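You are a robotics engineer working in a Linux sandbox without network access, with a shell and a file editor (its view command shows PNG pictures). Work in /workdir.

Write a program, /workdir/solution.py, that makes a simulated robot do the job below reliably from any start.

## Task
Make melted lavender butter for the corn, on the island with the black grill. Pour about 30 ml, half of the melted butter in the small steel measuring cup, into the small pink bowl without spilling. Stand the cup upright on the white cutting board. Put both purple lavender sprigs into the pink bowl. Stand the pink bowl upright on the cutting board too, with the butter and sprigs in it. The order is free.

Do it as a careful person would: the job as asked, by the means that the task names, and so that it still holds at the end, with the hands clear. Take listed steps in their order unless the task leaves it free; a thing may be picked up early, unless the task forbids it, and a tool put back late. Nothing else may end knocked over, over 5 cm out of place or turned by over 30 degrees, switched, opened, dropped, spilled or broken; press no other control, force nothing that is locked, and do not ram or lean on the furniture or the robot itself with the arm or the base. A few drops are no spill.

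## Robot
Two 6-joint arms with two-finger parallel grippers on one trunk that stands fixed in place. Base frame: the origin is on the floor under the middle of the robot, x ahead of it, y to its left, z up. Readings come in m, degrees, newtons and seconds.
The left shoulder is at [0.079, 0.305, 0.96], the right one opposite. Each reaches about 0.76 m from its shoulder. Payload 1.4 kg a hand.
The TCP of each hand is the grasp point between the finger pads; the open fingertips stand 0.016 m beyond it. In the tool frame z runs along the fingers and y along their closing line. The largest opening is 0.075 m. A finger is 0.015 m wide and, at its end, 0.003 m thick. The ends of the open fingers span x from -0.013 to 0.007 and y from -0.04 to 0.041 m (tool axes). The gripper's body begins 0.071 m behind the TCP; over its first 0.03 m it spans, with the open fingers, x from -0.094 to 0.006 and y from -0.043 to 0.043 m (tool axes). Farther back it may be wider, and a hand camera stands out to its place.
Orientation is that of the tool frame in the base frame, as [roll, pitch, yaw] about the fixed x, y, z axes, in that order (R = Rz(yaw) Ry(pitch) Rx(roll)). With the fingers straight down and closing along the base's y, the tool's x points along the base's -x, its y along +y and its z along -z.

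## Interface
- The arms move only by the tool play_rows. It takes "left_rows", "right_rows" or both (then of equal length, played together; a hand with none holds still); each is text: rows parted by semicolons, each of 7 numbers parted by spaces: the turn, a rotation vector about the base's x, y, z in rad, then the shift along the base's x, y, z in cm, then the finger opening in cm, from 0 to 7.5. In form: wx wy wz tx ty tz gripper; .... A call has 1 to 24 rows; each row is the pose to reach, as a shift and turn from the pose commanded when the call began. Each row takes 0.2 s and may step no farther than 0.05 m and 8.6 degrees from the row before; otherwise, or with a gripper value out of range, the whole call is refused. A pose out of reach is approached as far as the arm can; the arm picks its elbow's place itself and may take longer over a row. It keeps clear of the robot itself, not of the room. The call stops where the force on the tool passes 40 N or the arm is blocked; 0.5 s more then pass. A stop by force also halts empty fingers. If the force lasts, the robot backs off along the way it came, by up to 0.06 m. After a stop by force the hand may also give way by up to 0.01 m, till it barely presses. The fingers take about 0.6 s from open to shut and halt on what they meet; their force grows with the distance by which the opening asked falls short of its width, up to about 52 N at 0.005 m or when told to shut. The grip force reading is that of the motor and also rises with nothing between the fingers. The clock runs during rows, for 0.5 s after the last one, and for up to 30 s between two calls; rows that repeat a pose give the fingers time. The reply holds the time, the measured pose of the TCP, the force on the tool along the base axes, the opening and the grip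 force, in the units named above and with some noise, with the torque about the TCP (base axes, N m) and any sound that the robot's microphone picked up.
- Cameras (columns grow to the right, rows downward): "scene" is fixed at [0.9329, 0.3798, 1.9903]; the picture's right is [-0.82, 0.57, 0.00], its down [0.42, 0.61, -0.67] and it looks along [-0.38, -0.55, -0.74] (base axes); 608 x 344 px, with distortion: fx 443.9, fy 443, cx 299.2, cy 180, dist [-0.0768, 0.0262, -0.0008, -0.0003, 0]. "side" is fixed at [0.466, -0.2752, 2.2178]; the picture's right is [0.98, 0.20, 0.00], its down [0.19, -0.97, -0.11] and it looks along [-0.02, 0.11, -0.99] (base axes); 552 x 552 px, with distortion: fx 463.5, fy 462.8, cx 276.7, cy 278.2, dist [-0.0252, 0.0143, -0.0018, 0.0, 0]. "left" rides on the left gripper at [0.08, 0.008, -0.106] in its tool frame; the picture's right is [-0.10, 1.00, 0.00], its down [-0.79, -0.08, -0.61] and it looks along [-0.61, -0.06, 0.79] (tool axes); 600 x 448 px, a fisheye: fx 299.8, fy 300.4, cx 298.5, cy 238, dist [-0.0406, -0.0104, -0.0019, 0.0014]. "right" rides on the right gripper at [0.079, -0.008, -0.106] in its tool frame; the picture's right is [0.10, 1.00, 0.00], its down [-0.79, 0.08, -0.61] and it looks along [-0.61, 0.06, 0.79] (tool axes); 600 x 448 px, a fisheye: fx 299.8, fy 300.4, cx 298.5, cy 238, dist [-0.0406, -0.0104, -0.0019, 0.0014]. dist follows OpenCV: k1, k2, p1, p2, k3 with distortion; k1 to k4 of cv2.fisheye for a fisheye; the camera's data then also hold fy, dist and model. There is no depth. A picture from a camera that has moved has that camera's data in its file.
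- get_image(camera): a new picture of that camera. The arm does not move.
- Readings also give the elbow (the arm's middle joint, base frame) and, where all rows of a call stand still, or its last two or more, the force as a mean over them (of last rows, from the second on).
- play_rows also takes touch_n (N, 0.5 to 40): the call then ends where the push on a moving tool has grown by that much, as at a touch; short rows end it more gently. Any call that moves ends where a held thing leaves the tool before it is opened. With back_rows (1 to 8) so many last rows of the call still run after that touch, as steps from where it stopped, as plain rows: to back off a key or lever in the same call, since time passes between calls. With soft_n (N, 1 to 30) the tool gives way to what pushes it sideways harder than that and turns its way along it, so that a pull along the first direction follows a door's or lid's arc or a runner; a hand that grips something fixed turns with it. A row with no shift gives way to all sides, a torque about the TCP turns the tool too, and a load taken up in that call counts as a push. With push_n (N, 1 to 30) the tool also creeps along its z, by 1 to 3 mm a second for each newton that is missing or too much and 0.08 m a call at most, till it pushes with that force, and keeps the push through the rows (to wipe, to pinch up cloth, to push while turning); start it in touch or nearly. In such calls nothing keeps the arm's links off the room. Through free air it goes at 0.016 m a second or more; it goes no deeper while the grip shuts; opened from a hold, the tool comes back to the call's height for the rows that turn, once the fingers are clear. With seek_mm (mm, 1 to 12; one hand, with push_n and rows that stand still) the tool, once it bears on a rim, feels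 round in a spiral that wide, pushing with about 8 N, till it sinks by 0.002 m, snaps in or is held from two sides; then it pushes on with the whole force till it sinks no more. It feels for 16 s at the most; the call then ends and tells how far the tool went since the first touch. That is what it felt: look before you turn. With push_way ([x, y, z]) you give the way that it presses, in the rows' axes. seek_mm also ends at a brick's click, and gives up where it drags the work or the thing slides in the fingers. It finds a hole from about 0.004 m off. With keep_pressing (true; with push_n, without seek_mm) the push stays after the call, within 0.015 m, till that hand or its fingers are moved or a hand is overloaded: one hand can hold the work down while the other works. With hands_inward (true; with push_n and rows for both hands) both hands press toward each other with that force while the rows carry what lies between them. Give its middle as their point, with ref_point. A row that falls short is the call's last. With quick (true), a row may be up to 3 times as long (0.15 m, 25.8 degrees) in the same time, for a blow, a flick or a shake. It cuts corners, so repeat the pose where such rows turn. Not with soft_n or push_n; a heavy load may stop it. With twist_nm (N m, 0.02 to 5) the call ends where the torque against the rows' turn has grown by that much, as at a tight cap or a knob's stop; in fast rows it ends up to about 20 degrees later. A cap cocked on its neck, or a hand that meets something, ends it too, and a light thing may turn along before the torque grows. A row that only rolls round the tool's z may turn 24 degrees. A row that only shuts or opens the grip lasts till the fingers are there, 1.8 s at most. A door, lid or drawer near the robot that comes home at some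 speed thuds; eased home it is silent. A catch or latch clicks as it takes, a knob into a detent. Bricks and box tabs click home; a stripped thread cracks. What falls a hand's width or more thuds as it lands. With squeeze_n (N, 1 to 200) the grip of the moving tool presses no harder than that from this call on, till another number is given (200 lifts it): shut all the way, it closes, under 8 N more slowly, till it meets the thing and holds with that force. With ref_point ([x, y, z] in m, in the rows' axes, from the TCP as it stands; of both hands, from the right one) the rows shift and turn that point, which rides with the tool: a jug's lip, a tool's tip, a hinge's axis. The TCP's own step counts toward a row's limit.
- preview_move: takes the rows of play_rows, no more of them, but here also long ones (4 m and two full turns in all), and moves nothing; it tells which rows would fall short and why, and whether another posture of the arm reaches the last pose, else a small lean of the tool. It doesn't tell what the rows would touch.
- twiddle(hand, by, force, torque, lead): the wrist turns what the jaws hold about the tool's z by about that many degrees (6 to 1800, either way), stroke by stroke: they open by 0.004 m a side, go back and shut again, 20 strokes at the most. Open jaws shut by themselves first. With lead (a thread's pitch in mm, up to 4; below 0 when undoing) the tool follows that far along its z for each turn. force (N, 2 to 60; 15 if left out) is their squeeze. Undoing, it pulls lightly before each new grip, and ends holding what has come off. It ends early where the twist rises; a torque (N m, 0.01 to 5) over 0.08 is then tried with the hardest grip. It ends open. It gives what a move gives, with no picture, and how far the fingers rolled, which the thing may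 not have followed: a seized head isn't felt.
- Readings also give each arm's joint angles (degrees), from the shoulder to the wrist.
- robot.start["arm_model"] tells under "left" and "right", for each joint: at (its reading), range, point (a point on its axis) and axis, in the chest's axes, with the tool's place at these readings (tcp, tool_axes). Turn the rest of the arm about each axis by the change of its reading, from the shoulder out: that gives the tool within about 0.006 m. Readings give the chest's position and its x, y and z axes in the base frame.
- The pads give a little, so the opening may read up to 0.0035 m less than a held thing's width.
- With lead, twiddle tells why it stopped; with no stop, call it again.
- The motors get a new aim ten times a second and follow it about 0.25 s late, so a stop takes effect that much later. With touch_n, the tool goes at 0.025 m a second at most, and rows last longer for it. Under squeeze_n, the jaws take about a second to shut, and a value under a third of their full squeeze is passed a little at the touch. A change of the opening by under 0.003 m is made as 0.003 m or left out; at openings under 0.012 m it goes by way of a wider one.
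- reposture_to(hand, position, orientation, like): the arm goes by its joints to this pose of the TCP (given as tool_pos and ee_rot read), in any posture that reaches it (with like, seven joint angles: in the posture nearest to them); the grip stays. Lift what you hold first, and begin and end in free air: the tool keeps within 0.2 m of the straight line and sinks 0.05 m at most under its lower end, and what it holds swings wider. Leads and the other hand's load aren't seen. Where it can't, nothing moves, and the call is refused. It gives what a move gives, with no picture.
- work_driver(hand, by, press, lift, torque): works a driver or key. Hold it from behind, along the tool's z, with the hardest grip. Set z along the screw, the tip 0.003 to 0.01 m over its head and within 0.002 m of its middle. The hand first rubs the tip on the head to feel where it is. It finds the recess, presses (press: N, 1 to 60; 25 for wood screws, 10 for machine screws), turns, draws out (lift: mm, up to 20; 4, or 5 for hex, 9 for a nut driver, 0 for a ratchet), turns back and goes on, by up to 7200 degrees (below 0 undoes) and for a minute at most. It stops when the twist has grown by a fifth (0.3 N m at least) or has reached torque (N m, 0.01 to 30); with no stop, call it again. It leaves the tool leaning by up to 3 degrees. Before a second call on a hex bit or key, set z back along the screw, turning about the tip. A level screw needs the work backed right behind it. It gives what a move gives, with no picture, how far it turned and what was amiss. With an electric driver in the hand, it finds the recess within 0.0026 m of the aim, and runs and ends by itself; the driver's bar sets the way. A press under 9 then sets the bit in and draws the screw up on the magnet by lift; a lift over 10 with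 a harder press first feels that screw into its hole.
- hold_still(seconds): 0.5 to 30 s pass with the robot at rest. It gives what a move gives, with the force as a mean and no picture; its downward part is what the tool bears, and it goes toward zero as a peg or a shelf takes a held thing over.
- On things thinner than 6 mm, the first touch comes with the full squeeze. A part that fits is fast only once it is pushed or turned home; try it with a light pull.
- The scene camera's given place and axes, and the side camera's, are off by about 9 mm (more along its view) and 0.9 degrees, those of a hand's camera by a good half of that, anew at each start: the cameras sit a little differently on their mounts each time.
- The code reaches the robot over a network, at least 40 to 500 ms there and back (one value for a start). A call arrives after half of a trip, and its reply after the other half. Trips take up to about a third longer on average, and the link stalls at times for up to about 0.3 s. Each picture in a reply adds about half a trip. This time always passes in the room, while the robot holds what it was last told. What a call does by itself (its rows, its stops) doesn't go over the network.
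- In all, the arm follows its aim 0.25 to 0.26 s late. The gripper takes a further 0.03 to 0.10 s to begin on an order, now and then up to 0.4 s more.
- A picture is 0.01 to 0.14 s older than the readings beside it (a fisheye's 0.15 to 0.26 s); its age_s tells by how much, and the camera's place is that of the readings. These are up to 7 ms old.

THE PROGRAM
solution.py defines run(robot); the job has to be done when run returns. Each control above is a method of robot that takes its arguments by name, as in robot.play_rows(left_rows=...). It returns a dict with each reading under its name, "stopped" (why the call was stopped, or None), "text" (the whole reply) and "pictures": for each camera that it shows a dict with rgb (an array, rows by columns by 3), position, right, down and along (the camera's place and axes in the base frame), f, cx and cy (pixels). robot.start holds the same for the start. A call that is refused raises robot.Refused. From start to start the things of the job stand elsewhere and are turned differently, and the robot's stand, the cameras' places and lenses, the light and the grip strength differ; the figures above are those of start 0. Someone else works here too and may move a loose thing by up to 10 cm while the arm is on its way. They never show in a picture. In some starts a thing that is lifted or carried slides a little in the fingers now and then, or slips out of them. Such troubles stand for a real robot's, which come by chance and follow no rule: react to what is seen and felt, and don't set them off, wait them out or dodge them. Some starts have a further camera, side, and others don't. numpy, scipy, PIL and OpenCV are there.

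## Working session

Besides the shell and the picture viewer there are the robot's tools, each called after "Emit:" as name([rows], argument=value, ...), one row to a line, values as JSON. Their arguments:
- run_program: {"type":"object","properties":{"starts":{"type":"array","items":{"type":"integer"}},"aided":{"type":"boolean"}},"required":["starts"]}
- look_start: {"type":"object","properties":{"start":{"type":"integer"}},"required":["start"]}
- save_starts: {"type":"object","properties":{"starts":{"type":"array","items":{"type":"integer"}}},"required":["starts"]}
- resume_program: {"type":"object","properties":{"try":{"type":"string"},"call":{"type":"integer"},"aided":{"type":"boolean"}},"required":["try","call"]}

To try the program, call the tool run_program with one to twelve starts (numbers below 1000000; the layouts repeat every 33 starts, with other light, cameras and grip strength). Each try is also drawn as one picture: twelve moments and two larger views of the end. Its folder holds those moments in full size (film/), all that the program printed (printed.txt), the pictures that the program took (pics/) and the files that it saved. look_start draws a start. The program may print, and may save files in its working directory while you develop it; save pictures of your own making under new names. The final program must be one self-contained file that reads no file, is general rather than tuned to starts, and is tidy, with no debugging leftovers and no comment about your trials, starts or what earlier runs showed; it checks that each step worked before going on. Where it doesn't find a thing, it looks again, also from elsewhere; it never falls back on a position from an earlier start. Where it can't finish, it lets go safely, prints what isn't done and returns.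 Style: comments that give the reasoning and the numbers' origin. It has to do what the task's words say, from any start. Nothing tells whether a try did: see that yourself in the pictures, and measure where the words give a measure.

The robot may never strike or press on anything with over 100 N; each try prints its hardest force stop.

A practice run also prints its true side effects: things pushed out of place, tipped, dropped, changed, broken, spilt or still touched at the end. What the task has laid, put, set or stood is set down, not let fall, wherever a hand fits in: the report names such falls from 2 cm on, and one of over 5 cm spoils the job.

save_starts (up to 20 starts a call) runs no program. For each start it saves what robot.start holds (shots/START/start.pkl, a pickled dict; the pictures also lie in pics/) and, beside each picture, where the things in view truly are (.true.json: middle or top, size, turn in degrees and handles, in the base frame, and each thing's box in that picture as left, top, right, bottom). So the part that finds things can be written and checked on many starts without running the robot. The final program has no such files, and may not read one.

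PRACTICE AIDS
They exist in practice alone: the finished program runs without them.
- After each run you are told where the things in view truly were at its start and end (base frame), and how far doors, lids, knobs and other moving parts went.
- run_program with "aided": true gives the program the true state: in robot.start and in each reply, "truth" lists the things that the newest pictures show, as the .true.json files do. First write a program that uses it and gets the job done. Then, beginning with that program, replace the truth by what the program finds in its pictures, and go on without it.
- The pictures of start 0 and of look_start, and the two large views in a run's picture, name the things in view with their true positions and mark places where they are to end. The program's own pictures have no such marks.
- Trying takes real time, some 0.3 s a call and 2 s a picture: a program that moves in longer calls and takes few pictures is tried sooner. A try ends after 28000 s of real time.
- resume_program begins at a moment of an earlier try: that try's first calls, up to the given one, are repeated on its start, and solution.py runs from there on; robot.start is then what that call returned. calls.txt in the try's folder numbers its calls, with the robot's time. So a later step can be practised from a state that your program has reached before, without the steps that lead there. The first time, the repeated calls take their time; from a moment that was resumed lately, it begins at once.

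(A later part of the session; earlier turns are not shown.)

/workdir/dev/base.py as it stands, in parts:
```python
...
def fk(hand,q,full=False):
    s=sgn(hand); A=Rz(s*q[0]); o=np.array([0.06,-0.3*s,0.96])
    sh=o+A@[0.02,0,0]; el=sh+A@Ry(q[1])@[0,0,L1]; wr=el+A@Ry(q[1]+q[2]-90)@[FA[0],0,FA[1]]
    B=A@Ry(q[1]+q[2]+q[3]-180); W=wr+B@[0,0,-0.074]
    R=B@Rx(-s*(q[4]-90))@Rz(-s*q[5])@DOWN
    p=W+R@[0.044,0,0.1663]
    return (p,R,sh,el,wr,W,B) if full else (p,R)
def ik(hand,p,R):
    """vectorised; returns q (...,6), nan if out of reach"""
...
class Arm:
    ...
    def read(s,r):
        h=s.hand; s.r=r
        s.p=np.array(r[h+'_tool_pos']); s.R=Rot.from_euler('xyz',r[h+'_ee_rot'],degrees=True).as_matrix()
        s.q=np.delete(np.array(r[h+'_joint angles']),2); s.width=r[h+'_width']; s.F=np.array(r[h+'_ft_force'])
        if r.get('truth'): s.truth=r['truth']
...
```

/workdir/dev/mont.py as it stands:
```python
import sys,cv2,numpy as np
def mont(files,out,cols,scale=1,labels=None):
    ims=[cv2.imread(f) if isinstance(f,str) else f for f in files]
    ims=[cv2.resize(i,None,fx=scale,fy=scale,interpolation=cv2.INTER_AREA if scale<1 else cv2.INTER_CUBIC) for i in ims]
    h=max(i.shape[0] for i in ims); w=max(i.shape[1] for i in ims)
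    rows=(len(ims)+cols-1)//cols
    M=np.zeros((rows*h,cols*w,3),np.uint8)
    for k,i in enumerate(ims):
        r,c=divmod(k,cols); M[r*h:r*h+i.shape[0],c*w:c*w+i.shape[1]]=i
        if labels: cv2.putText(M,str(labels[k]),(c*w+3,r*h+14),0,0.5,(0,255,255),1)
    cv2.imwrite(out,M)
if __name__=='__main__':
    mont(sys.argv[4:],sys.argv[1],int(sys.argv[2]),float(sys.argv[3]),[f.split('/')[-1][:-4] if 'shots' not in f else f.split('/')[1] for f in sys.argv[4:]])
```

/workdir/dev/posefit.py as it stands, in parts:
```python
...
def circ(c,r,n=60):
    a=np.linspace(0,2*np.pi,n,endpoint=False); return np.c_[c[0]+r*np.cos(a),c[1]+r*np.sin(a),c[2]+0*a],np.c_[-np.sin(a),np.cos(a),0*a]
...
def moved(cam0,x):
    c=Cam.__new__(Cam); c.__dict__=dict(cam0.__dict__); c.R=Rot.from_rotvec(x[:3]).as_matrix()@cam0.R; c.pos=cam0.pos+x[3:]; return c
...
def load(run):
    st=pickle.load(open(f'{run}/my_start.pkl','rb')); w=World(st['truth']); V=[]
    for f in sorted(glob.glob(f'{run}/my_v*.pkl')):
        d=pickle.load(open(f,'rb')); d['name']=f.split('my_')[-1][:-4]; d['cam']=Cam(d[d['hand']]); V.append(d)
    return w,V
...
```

View /tmp/a.png

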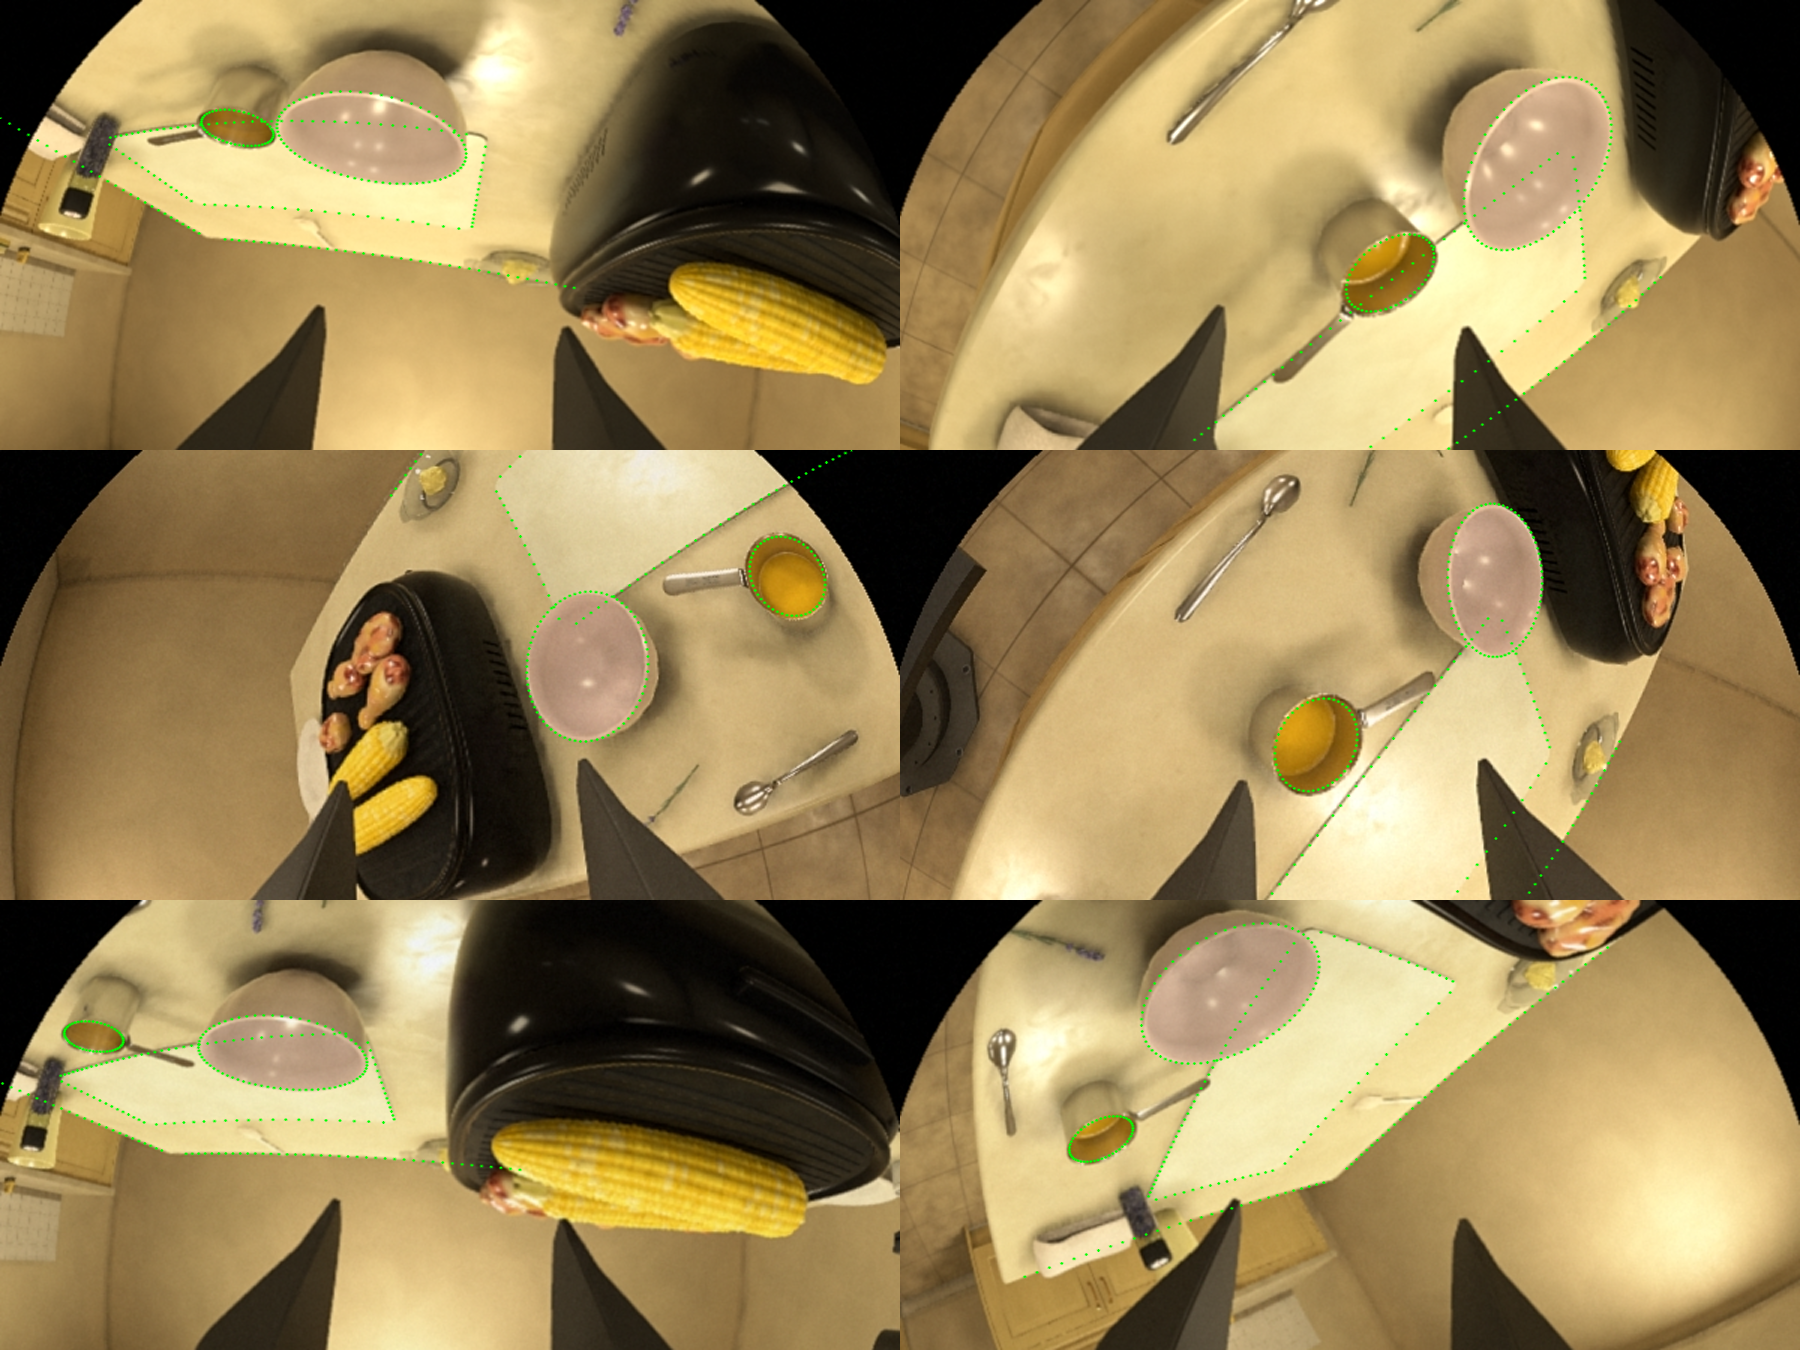

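```bash
cd /workdir; cat > dev/errmodel.py <<'E'
from posefit import *
g,data=pickle.load(open('/tmp/fit.pkl','rb'))
for w,V in data:
    V=[d for d in V if d['inl']>0.6]; hand=V[0]['hand']
    def campose(d,dq,m):
        p0,R0=d['p'],d['R']; c=d['cam']; tp=R0.T@(c.pos-p0); tR=R0.T@c.R
        q=ik(hand,p0,R0); p,R=fk(hand,q+dq)
        return p+R@(tp+m[:3]), R@Rot.from_rotvec(m[3:]).as_matrix()@tR
    def err(d,dq,m):
        c=moved(d['cam'],d['x']); p,R=campose(d,dq,m)
        return np.r_[(c.pos-p)*1000,np.degrees(Rot.from_matrix(c.R@R.T).as_rotvec())]
    Wt=np.array([.5,.5,.5,3,3,3])
    E=np.array([err(d,0,np.zeros(6)) for d in V]); print(hand,len(V),'raw rms',np.sqrt((E**2).mean(0)))
    r=least_squares(lambda z:np.r_[np.concatenate([err(d,z[:6],z[6:])*Wt for d in V]),z[6:9]/0.003,z[9:]/0.005],np.zeros(12),loss='soft_l1'); z=r.x
    E=np.array([err(d,z[:6],z[6:]) for d in V]); print('dq',z[:6],'mount',z[6:9]*1000,np.degrees(z[9:]),'\n rms',np.sqrt((E**2).mean(0)))
    for d in V:
        dq=least_squares(lambda dq:np.r_[err(d,dq,z[6:])*Wt,(dq-z[:6])*0.1],z[:6]).x
        print(f"{d['name']:6s} {d['inl']:.2f} q",np.round(d['q']).astype(int),'dq',np.round(dq,1),'tcp err',np.round((fk(hand,d['q']+dq)[0]-d['p'])*1000))
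E
cd dev; python3 errmodel.py
```

```text
right 23 raw rms [1.0774 2.2147 2.51   0.9022 0.2897 0.3926]
dq [ 0.4752 -0.2271  0.7191 -0.4155  0.8743 -0.3963] mount [-0.6658  1.3523  1.1016] [-0.0392  0.0599 -0.024 ] 
 rms [1.139  1.2215 0.759  0.2246 0.1722 0.2831]
v00    0.82 q [ 46 -10  84  71 128  36] dq [ 1.   0.2  0.3  0.1  1.4 -0.1] tcp err [-1.  1. -0.]
v01    0.78 q [-31   2  79  80  66  16] dq [ 0.4 -0.4  1.2 -0.9  0.6 -0.5] tcp err [-0.  0. -4.]
v02    0.83 q [22 -9 61 66 86 50] dq [ 1.5  0.1 -0.3  0.3  2.  -0.2] tcp err [-1.  3. -1.]
v03    0.76 q [-57 -12  78  76  56 -34] dq [-0.3  0.   0.5  0.   0.2 -0.7] tcp err [-2. -1. -3.]
v03b0  0.76 q [-56 -14  80  76  58 -34] dq [-0.1 -0.2  0.7 -0.2  0.3 -0.6] tcp err [-1. -1. -3.]
v03b1  0.73 q [-57 -13  82  74  56 -35] dq [-0.4 -0.1  0.7 -0.2  0.3 -0.6] tcp err [-2. -2. -3.]
v04    0.78 q [  18  -13   84   70   94 -104] dq [ 0.9 -0.5  1.5 -1.2  1.7 -0. ] tcp err [ 0.  0. -3.]
v05    0.80 q [ 8 11 63 75 82 10] dq [ 0.8 -0.1  0.6 -0.4  1.2 -0.4] tcp err [-0.  2. -2.]
v06    0.80 q [ 26  -6  69  79 118  63] dq [ 0.8 -0.2  0.5 -0.2  1.1 -0.2] tcp err [-1.  1. -1.]
v07    0.84 q [ 22  -5  67  79 124  -8] dq [ 0.6 -0.3  0.8 -0.4  0.9 -0.4] tcp err [-0.  0. -0.]
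v07b0  0.84 q [ 22  -5  66  79 125  -8] dq [ 0.6 -0.3  0.6 -0.3  0.9 -0.5] tcp err [-1.  0.  1.]
v07b1  0.85 q [ 21  -4  67  78 123  -9] dq [ 0.3 -0.3  0.6 -0.3  0.9 -0.5] tcp err [-0. -1. -0.]
v08    0.86 q [-21  -6  61  83  78 102] dq [ 0.3 -0.9  1.7 -1.1  0.6 -0.3] tcp err [-1.  0. -3.]
v09    0.65 q [-15  14  73  72  55 -15] dq [ 0.5 -0.2  0.7 -0.6  1.  -0.4] tcp err [ 0.  1. -3.]
v10    0.63 q [ -8  14  74  67  66 -22] dq [ 0.6  0.1  0.6 -1.1  1.   0.8] tcp err [ 3.  1. -3.]
v11    0.72 q [  7  13  73  68 105  37] dq [ 0.3 -0.   0.6 -0.5  0.7 -0.5] tcp err [ 0.  0. -2.]
v11b0  0.77 q [  7  11  73  67 105  38] dq [ 0.5 -0.1  0.6 -0.5  0.7 -0.5] tcp err [ 0.  1. -2.]
v12    0.78 q [-6 21 61 69 57 -9] dq [ 0.8  0.   0.4 -0.3  1.  -0.5] tcp err [ 0.  3. -3.]
v13    0.74 q [-46  -8  83  61  54 -55] dq [ 0.7 -0.7  1.5 -1.1  1.1  0.4] tcp err [ 0.  2. -4.]
v14    0.87 q [  0  -2  51  75 106 -49] dq [ 0.8 -0.8  1.8 -1.   1.5 -0.1] tcp err [-1.  0. -2.]
v15    0.75 q [ 18  -9  93  55 118 -15] dq [ 0.2 -0.   0.5 -0.4  0.7 -0.7] tcp err [ 1. -1. -1.]
v15b0  0.77 q [ 18 -11  93  55 119 -14] dq [ 0.5 -0.1  0.5 -0.4  0.8 -0.6] tcp err [-0.  0. -0.]
v15b1  0.79 q [ 17  -9  94  54 118 -16] dq [ 0.2 -0.   0.5 -0.4  0.8 -0.7] tcp err [ 0. -1. -1.]
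left 24 raw rms [5.3586 2.406  4.8486 1.8926 1.4057 0.9602]
dq [ 0.1678 -0.7709  2.0886 -0.9925  1.334  -2.0934] mount [ 3.1104 -5.0842 -2.2128] [-0.0228 -0.2019  0.0543] 
 rms [2.0169 1.3268 1.9001 0.2136 0.1704 0.2549]
v00    0.82 q [-65   0  70  55  60  98] dq [-0.  -0.6  2.7 -1.7  0.9 -1.9] tcp err [ -1.   2. -11.]
v01    0.81 q [-10   6  69  81 117 -46] dq [ 0.2 -0.9  2.2 -1.6  1.5 -2.5] tcp err [-1.  4. -0.]
v02    0.80 q [-18  -4  53  83  98  16] dq [-0.4 -1.6  3.  -1.5  0.6 -3. ] tcp err [-5.  5. -4.]
v03    0.76 q [-62  -8  84  64  60  19] dq [ 0.1 -0.6  1.7 -0.6  1.1 -2.3] tcp err [-4.  1. -8.]
v03b0  0.77 q [-61  -9  84  64  60  20] dq [ 0.3 -0.8  1.8 -0.6  1.3 -2.1] tcp err [-4. -0. -8.]
v03b1  0.75 q [-63  -8  85  62  58  18] dq [-0.2 -0.4  1.7 -0.7  1.1 -2.3] tcp err [-4.  2. -9.]
v04    0.82 q [-13   6  71  63 102  21] dq [ 0.1 -0.6  1.4 -0.7  1.1 -2.6] tcp err [-3.  4. -3.]
v05    0.76 q [-55 -14  81  74  58 -33] dq [ 0.2 -0.9  1.9 -0.8  1.3 -2.3] tcp err [-3.  2. -6.]
v06    0.78 q [ 10 -12  84  82 133  72] dq [ 0.8 -0.5  0.4  0.3  1.9 -1.8] tcp err [-4.  2.  2.]
v07    0.71 q [-53   6  74  74  62 -51] dq [ 0.7 -0.9  2.6 -1.7  1.5 -1.9] tcp err [-1.  0. -7.]
v07b0  0.74 q [-53   6  72  75  62 -50] dq [ 0.6 -1.1  2.7 -1.6  1.5 -1.9] tcp err [-2. -0. -7.]
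v07b1  0.73 q [-54   8  73  74  61 -51] dq [ 0.3 -1.   2.7 -1.6  1.5 -2. ] tcp err [-3.  1. -7.]
v08    0.86 q [-22  32  49  62 115 -38] dq [ 0.4 -0.5  1.8 -1.   1.6 -2.1] tcp err [-2.  1. -1.]
v09    0.89 q [-14   3  39  80  87  33] dq [-0.5 -1.6  3.  -1.4  0.8 -2.7] tcp err [-3.  6. -4.]
v10    0.85 q [-28  11  50  84  99 -73] dq [ 0.5 -1.3  2.7 -1.4  1.5 -2.1] tcp err [-1.  0. -1.]
v11    0.79 q [-59   9  67  53  63 -37] dq [ 0.2 -0.6  2.  -1.   1.5 -1.9] tcp err [-3.  2. -6.]
v11b0  0.81 q [-60   6  69  52  62 -36] dq [ 0.2 -0.7  2.  -1.   1.5 -1.8] tcp err [-3.  2. -7.]
v11b1  0.79 q [-60   9  69  51  62 -37] dq [-0.1 -0.6  2.2 -1.2  1.5 -1.8] tcp err [-4.  3. -7.]
v12    0.86 q [-51  31  18  80  65 -76] dq [-0.  -3.6  7.8 -4.   1.5 -1.9] tcp err [-3.  4. -3.]
v13    0.75 q [-58  26  43  79  72 -26] dq [ 0.2 -1.7  4.5 -2.2  1.3 -2.2] tcp err [-3.  1. -8.]
v14    0.90 q [-42  -7  77  55  80  64] dq [-0.4 -0.5  2.  -1.2  0.9 -2.1] tcp err [-3.  5. -9.]
v15    0.83 q [-63  17  32  79  76 -55] dq [-0.5 -2.2  5.  -2.3  0.7 -2.4] tcp err [-6.  4. -5.]
v15b0  0.82 q [-62  17  32  80  77 -55] dq [-0.5 -2.   4.7 -2.1  0.8 -2.3] tcp err [-6.  3. -5.]
v15b1  0.84 q [-64  18  33  78  76 -57] dq [-0.7 -1.9  4.4 -2.   0.7 -2.4] tcp err [-8.  4. -5.]
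right 24 raw rms [13.306   4.8642  4.7938  1.8689  2.5481  0.2866]
dq [-0.6695 -0.6404  0.4905 -1.7582 -2.0688  0.8551] mount [  8.7365  -4.4671 -12.7053] [-0.1124 -0.4864  0.0471] 
 rms [1.5343 2.6363 2.0017 0.1217 0.098  0.1098]
v00    0.80 q [ 46 -11  86  69 128  36] dq [ 0.8 -0.1 -0.4 -0.5 -1.   2.2] tcp err [-2. 10.  3.]
v01    0.84 q [ 25  -2  64  80 128  77] dq [-0.6 -0.7 -0.4 -1.1 -2.1  0.6] tcp err [1. 3. 7.]
v02    0.77 q [-57 -13  81  75  58 -34] dq [-1.3  0.   0.2 -1.8 -2.6  0.5] tcp err [ 4. -4.  5.]
v03    0.70 q [-24  -8  99  54  84  19] dq [-1.6 -0.2  0.2 -1.9 -2.6  0.1] tcp err [ 5. -4.  4.]
v03b0  0.74 q [-24  -8  98  54  85  20] dq [-1.3 -0.1  0.1 -1.9 -2.6  0.1] tcp err [ 6. -3.  5.]
v03b1  0.72 q [-25  -7 100  53  84  19] dq [-1.6  0.   0.2 -2.  -2.6 -0. ] tcp err [ 5. -5.  4.]
v04    0.79 q [-28  -4  84  66  70  13] dq [-1.2 -0.2  0.1 -1.6 -2.4  0.4] tcp err [ 4. -2.  6.]
v05    0.83 q [ 26  -6  69  79 118  62] dq [-0.4 -0.6 -0.1 -1.2 -1.8  1. ] tcp err [1. 5. 6.]
v06    0.74 q [  6  12  73  68 104  38] dq [-0.6 -0.9  1.3 -2.4 -2.   0.8] tcp err [5. 3. 2.]
v07    0.79 q [-20  -2  91  52  69  12] dq [-0.8 -0.3 -0.  -1.3 -2.2  0.6] tcp err [ 3. -0.  6.]
v07b0  0.83 q [-20  -4  90  53  68  13] dq [-0.7 -0.4 -0.  -1.3 -2.2  0.7] tcp err [3. 1. 7.]
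v07b1  0.75 q [-21  -2  91  51  67  12] dq [-1.1 -0.4  0.1 -1.4 -2.2  0.6] tcp err [ 3. -2.  7.]
v08    0.78 q [-46  -9  84  60  54 -54] dq [-0.6 -1.   1.1 -2.  -2.1  1.3] tcp err [1. 2. 5.]
v09    0.85 q [18 -4 66 80 90 21] dq [ 0.6 -0.7 -0.1 -1.1 -1.1  1.8] tcp err [-1.  7.  7.]
v10    0.84 q [ 28  -4  57  83 117  51] dq [-0.1 -0.2 -1.1 -0.5 -1.6  1.3] tcp err [-0.  5.  8.]
v11    0.91 q [-21   9  61  82  61 -21] dq [-0.4 -1.2  1.3 -2.1 -1.8  1.1] tcp err [3. 2. 5.]
v11b0  0.91 q [-21   8  61  83  61 -21] dq [-0.4 -1.1  1.1 -1.9 -1.8  1. ] tcp err [2. 2. 6.]
v11b1  0.88 q [-22  11  62  82  60 -23] dq [-0.7 -1.1  1.3 -2.1 -1.9  0.9] tcp err [2. 0. 4.]
v12    0.82 q [ -7 -10  76  83 100  -4] dq [-1.2 -1.2  1.3 -2.3 -2.4  0.5] tcp err [3. 1. 1.]
v13    0.83 q [ 26 -12  90  48 116  50] dq [-0.4 -0.5 -0.4 -1.  -1.7  0.9] tcp err [1. 4. 8.]
v14    0.81 q [ 10   6  71  70 108  16] dq [-0.3 -0.9  1.  -2.  -1.9  1. ] tcp err [3. 5. 2.]
v15    0.80 q [-20  18  56  77  90 -10] dq [-0.9 -0.9  1.8 -2.8 -2.2  0.8] tcp err [ 5. -1.  1.]
v15b0  0.84 q [-19  16  56  77  91 -10] dq [-0.8 -0.9  1.8 -2.8 -2.2  0.7] tcp err [ 5. -0.  0.]
v15b1  0.78 q [-20  20  56  77  90 -11] dq [-1.1 -0.8  1.8 -2.8 -2.4  0.6] tcp err [ 5. -3. -0.]
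```

```bash
cd /workdir; cat > dev/errmodel2.py <<'E'
from posefit import *
g,data=pickle.load(open('/tmp/fit.pkl','rb'))
for w,V in data:
    V=[d for d in V if d['inl']>0.7]; hand=V[0]['hand']
    def campose(d,dq,m):
        p0,R0=d['p'],d['R']; c=d['cam']; tp=R0.T@(c.pos-p0); tR=R0.T@c.R
        q=ik(hand,p0,R0); p,R=fk(hand,q+dq); M=Rot.from_rotvec(m[3:]).as_matrix()
        return p+R@(M@tp+m[:3]), R@M@tR
    def err(d,dq,m):
        c=moved(d['cam'],d['x']); p,R=campose(d,dq,m)
        return np.r_[(c.pos-p)*1000,np.degrees(Rot.from_matrix(c.R@R.T).as_rotvec())]
    Wt=np.array([.5,.5,.5,3,3,3])
    for name,free in (('mount only',[]),('mount+q123',[0,1,2]),('all',[0,1,2,3,4])):
        def un(z):
            dq=np.zeros(6); dq[free]=z[6:]; return dq,z[:6]
        z=least_squares(lambda z:np.concatenate([err(d,*un(z))*Wt for d in V]),np.zeros(6+len(free)),loss='soft_l1',x_scale='jac').x
        E=np.array([err(d,*un(z)) for d in V]); print(f'{name:11s} dq',un(z)[0].round(1),'mount',(z[:3]*1000).round(1),np.degrees(z[3:6]).round(2),' rms',np.sqrt((E**2).mean(0)).round(2))
E
cd dev; python3 errmodel2.py
```

```text
mount only  dq [0. 0. 0. 0. 0. 0.] mount [0.8 1.4 2.2] [ 0.42  0.11 -0.81]  rms [1.06 1.66 1.31 0.38 0.33 0.3 ]
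mount+q123  dq [ 0.  -0.   0.2  0.   0.   0. ] mount [0.2 1.1 1.7] [ 0.45  0.01 -0.76]  rms [1.04 1.56 1.17 0.34 0.38 0.32]
all         dq [ 0.5 -0.3  0.7 -0.4  0.9  0. ] mount [-0.4  1.3  1.2] [-0.07  0.09 -0.44]  rms [1.02 1.19 0.77 0.22 0.18 0.2 ]
mount only  dq [0. 0. 0. 0. 0. 0.] mount [ 7.8 -2.2 -0.1] [-0.72  0.54  2.25]  rms [1.89 3.27 2.84 0.67 0.45 0.61]
mount+q123  dq [-0.7 -0.8  1.3  0.   0.   0. ] mount [ 3.2 -3.4  1.6] [-0.56  0.08  2.8 ]  rms [1.89 2.27 1.92 0.48 0.55 0.39]
all         dq [ 0.2 -0.7  2.1 -1.   1.3  0. ] mount [ 3.  -3.5 -2.8] [-0.02 -0.23  2.16]  rms [2.02 1.34 1.86 0.21 0.17 0.26]
mount only  dq [0. 0. 0. 0. 0. 0.] mount [  3.7  -1.5 -14.6] [-1.8  -1.84  1.2 ]  rms [1.54 3.43 3.55 1.07 0.84 0.46]
mount+q123  dq [ 0.2  0.2 -1.9  0.   0.   0. ] mount [11.7 -4.4 -9.3] [-1.5  -0.34  1.58]  rms [1.76 3.28 3.25 0.22 0.89 0.19]
all         dq [-0.6 -0.5  0.4 -1.7 -2.   0. ] mount [  8.   -3.8 -13.8] [-0.12 -0.54  0.94]  rms [1.48 2.62 2.05 0.11 0.09 0.12]
```

```bash
cd /workdir; cat > solution.py <<'E'
import sys; sys.path.insert(0,'/workdir/dev')
from coll import *
def run(robot):
    a=Arm(robot,'right'); st={'p':a.p.copy(),'R':a.R.copy()}
    def go(q1,n,name,hold=0,**kw):
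        q0=ik('right',st['p'],st['R']); q1=np.array(q1,float)
        u=np.arange(1,n+1)/n; u=u*u*(3-2*u) if n>3 else u
        P=[fk('right',q0+(q1-q0)*k) for k in u]
        txt=";".join(" ".join(f"{v:.5f}" for v in [*Rot.from_matrix(R@st['R'].T).as_rotvec(),*(100*(p-st['p'])),7.5]) for p,R in P)
        r=robot.play_rows(right_rows=txt,**kw); a.read(r); st['p'],st['R']=P[-1]
        print(f'{name:8s}','t',r['t'],'meas-cmd',(ik('right',a.p,a.R)-q1).round(2),((a.p-st['p'])*1000).round(1),'F',a.F,r['stopped'] or '')
        if hold:
            a.read(robot.hold_still(seconds=hold)); print('   held           meas-cmd',(ik('right',a.p,a.R)-q1).round(2),((a.p-st['p'])*1000).round(1),'F',a.F)
    q=np.array([-10,20,50,70,90,0.])
    go(q,14,'fast',2)
    d=np.array([5,5,5,5,5,5.])
    go(q+d,10,'+5',2); go(q,10,'-5',2); go(q-d,10,'-5',0); go(q,10,'+5')
    go(q+d,2,'+5 fast'); go(q,2,'-5 fast')
    for k in range(1,7): go(q+0.4*k,2,'+0.4')
    for k in range(5,-1,-1): go(q+0.4*k,2,'-0.4')
    go(q+[20,0,0,0,0,0],10,'j1'); go(q,10,'j1 back')
    go(q+[0,15,-15,0,0,0],10,'out'); go(q,10,'in')
    go(q+[0,-25,30,0,0,0],12,'near'); go(q,12,'back')
E
```

```text
(no output)
```

Emit:
run_program(starts=[1])

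```text
start 1: the program ran to its end; ended at 55 s after 28 calls; force stops 0; side effects: none; picture: runs/007_start1/film.png
truly, at the start (base frame, m): measuring cup middle [0.453, -0.402, 0.946], turned -159.0 degrees; small bowl middle [0.484, -0.092, 0.957], turned 90.0 degrees; cutting board top [0.716, -0.302, 0.924], turned 90.0 degrees; lavender sprig middle [0.324, -0.119, 0.924], turned -18.0 degrees; pink bowl top [0.484, -0.092, 0.927], turned 90.0 degrees; lavender sprig middle [0.384, -0.088, 0.924], turned -80.0 degrees; dish towel middle [0.449, -0.604, 0.938], its own corners [[0.524, -0.567, 0.934], [0.523, -0.638, 0.927], [0.542, -0.637, 0.939], [0.554, -0.59, 0.926]], 20% lying open; teaspoon middle [0.325, -0.233, 0.928], turned -83.0 degrees; jar cap middle [0.525, -0.509, 1.032], turned 117.0 degrees; electric grill cord middle [0.449, 0.634, 0.93]; lavender jar middle [0.525, -0.509, 0.976], turned 117.0 degrees; corn cob middle [0.428, 0.198, 1.077], turned -90.0 degrees; corn cob middle [0.504, 0.226, 1.076], turned 90.0 degrees; grill plate middle [0.542, 0.228, 1.048], turned 90.0 degrees; chicken thigh middle [0.603, 0.318, 1.066]; electric grill plug middle [0.4, 0.833, 1.015], turned 0.0 degrees
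truly, at the end (base frame, m): measuring cup middle [0.453, -0.402, 0.946], turned -159.0 degrees; small bowl middle [0.484, -0.092, 0.957], turned 90.0 degrees; cutting board top [0.716, -0.302, 0.924], turned 90.0 degrees; lavender sprig middle [0.324, -0.119, 0.924], turned -18.0 degrees; pink bowl top [0.484, -0.092, 0.927], turned 90.0 degrees; lavender sprig middle [0.384, -0.088, 0.924], turned -80.0 degrees; jar cap middle [0.525, -0.509, 1.032], turned 117.0 degrees; lavender jar middle [0.525, -0.509, 0.976], turned 117.0 degrees; electric grill cord middle [0.449, 0.634, 0.93]; dish towel middle [0.449, -0.604, 0.938], its own corners [[0.524, -0.567, 0.934], [0.523, -0.638, 0.927], [0.542, -0.637, 0.939], [0.554, -0.59, 0.926]], 20% lying open; corn cob middle [0.428, 0.198, 1.077], turned -90.0 degrees; cutting board middle [0.716, -0.302, 0.922], turned 89.0 degrees; teaspoon middle [0.325, -0.233, 0.928], turned -83.0 degrees; large mug middle [0.626, -0.66, 0.982], turned -54.0 degrees; corn cob middle [0.504, 0.226, 1.076], turned 90.0 degrees; grill plate middle [0.542, 0.228, 1.048], turned 90.0 degrees
-1.3  6. ] F [ 0.1 -0.6  1. ] 
   held           meas-cmd [-0.28 -0.64 -0.17 -0.51 -0.42 -0.41] [ 1.1 -1.3  5.9] F [-1.  -0.3  0.8]
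-5       t 14.3 meas-cmd [ 0.18  0.19  0.69 -0.18  0.34  0.29] [ 0.4  0.5 -5. ] F [-5.5  3.1 -7.1] 
   held           meas-cmd [ 0.16  0.12  0.73 -0.25  0.33  0.28] [ 0.4  0.4 -4.6] F [-1.9  1.4 -2.9]
-5       t 19.8 meas-cmd [0.28 0.43 0.02 0.16 0.44 0.46] [ 1.6  0.9 -3.8] F [-4.7  2.7 -7.4] 
+5       t 22.5 meas-cmd [-0.21 -0.54  0.41 -0.78 -0.17 -0.31] [ 0.4 -1.5  3.2] F [ 2.6 -2.2  3.6] 
+5 fast  t 23.7 meas-cmd [-0.23 -0.34 -0.21  0.03 -0.36 -0.33] [-0.4 -0.9  3.3] F [-9.6 -0.3 -6.7] 
-5 fast  t 24.8 meas-cmd [ 0.14  0.87 -0.38  0.71  0.11  0.26] [ 0.6  0.8 -5.7] F [-4.3  1.2 -6.3] 
+0.4     t 25.9 meas-cmd [-0.15  0.62 -0.8   0.38 -0.22 -0.05] [ 1.4 -0.8 -0.7] F [ 5.5 -1.   5. ] 
+0.4     t 26.9 meas-cmd [-0.25 -0.01 -0.2  -0.09 -0.28 -0.13] [ 0.4 -1.3  1.4] F [ 2.4 -0.9  2.4] 
+0.4     t 28.1 meas-cmd [-0.2   0.13 -0.47  0.34 -0.23 -0.16] [-0.4 -1.   1. ] F [ 1.5 -1.3  0.6] 
+0.4     t 29.3 meas-cmd [-0.28 -0.11 -0.3  -0.17 -0.34 -0.13] [ 0.6 -1.4  2.8] F [-3.2 -0.2 -2.9] 
+0.4     t 30.4 meas-cmd [-0.38 -0.52  0.14 -0.29 -0.46 -0.5 ] [-0.7 -1.8  3.5] F [ 3.7 -1.4  5.1] 
+0.4     t 31.5 meas-cmd [-0.27 -0.59 -0.29 -0.17 -0.34 -0.38] [-0.5 -1.3  6.1] F [ 0.6 -1.3  1.8] 
-0.4     t 32.6 meas-cmd [-0.01 -0.01 -0.13  0.28  0.03 -0.01] [-0.9 -0.   0.3] F [-4.7  1.1 -3.8] 
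-0.4     t 33.8 meas-cmd [ 0.11  0.27 -0.1   0.16  0.15  0.05] [ 0.3  0.4 -1.7] F [6.6 0.7 5.1] 
-0.4     t 34.9 meas-cmd [0.18 0.63 0.22 0.29 0.44 0.41] [ 0.3  0.3 -6.3] F [-1.1  1.5 -3.1] 
-0.4     t 36.0 meas-cmd [ 0.03  0.62  0.59  0.2  -0.07  0.19] [ 0.2  0.6 -8.2] F [-0.2  0.7 -1.3] 
-0.4     t 37.1 meas-cmd [0.37 0.79 0.14 0.37 0.41 0.13] [ 1.   1.6 -7.3] F [0.1 0.7 1.2] 
-0.4     t 38.4 meas-cmd [ 0.3   0.68 -0.52  0.24  0.13  0.16] [ 2.1  1.7 -2.5] F [ 9. -1.  7.] 
j1       t 41.1 meas-cmd [-0.15  0.19  0.18  0.03  0.03  0.04] [ 0.4 -1.1 -2.5] F [-0.6 -1.2 -2.7] 
j1 back  t 43.8 meas-cmd [ 0.26 -0.18  0.77 -0.39  0.17 -0.03] [ 0.1  1.4 -2.3] F [ 3.9 -0.1  3.4] 
out      t 46.5 meas-cmd [ 0.05 -0.19 -0.54  0.13  0.04 -0.19] [-0.3  0.3  4.4] F [-7.2  1.6 -4.1] 
in       t 49.2 meas-cmd [ 0.12  0.65 -0.18  0.34  0.05 -0.06] [ 1.   0.5 -4.4] F [5.1 0.2 3.4] 
near     t 52.3 meas-cmd [ 0.    0.68 -0.51 -0.07  0.01  0.16] [ 3.1 -0.4 -0.6] F [1.7 0.7 3.1] 
back     t 55.4 meas-cmd [-0.07 -0.29  0.02 -0.02  0.06 -0.05] [-1.  -0.6  2.1] F [-5.6  0.1 -6.2]
```

```bash
cd /workdir; cat > /tmp/t.py <<'E'
import sys; sys.path.insert(0,'dev')
from posefit import *
g,data=pickle.load(open('/tmp/fit.pkl','rb'))
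def view(cam,c,half,S=440):
    f=c-cam.pos; D=np.linalg.norm(f); f/=D; r=np.cross(f,UP); r/=np.linalg.norm(r); dn=np.cross(f,r)
    a=np.linspace(-half,half,S); X,Y=np.meshgrid(a,a); P=c+X[...,None]*r+Y[...,None]*dn
    u=cam.pix(P).astype(np.float32); im=cv2.remap(cam.rgb[...,::-1],u[...,0],u[...,1],cv2.INTER_CUBIC)
    def pr(Q):
        v=Q-cam.pos; k=D/(v@f); return (np.c_[v@r*k,v@dn*k]/half+1)*(S-1)/2
    return im,pr,np.degrees(np.arcsin(-f[2])),D
if __name__=='__main__':
  out=[]
  for which in('bowl','cup'):
    L=[]
    for w,V in data:
        for d in V:
            if d['inl']<0.7 or 'b' in d['name']: continue
            cam=moved(d['cam'],d['x']); c=getattr(w,which); v=c-cam.pos; L.append((np.degrees(np.arcsin(-v[2]/np.linalg.norm(v))),np.linalg.norm(v),w,cam))
    L=[l for l in L if l[1]<0.3]; L.sort(key=lambda l:l[0]); 
    for el,D,w,cam in [L[i] for i in (0,2,len(L)//2,-1)]:
        c=getattr(w,which); im,pr,_,_=view(cam,c,0.09 if which=='bowl' else 0.07)
        prof=[(0.033,0.0),(0.045,0.012),(0.058,0.027),(0.067,0.044),(0.0715,0.06),(0.0728,0.074)] if which=='bowl' else [(0.034,0.0),(0.037,0.012),(0.037,0.03),(0.039,0.051)]
        for r,z in prof:
            for x in pr(circ([c[0],c[1],0.92+z],r,40)[0]): cv2.circle(im,tuple(np.int32(x)),1,(255,0,0),-1)
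        if which=='cup':
            n=np.cross(UP,w.hd)
            for a in (0.045,0.06,0.08,0.1,0.12):
                for b in(-0.009,0.009): cv2.circle(im,tuple(np.int32(pr(np.array([[c[0],c[1],0.971]])+a*w.hd+b*n)[0])),2,(0,0,255),-1)
        out.append(im)
  mont(out,'/tmp/a.png',4)
E
cp /tmp/t.py dev/zoom.py; python3 /tmp/t.py
```

```text
(no output)
```

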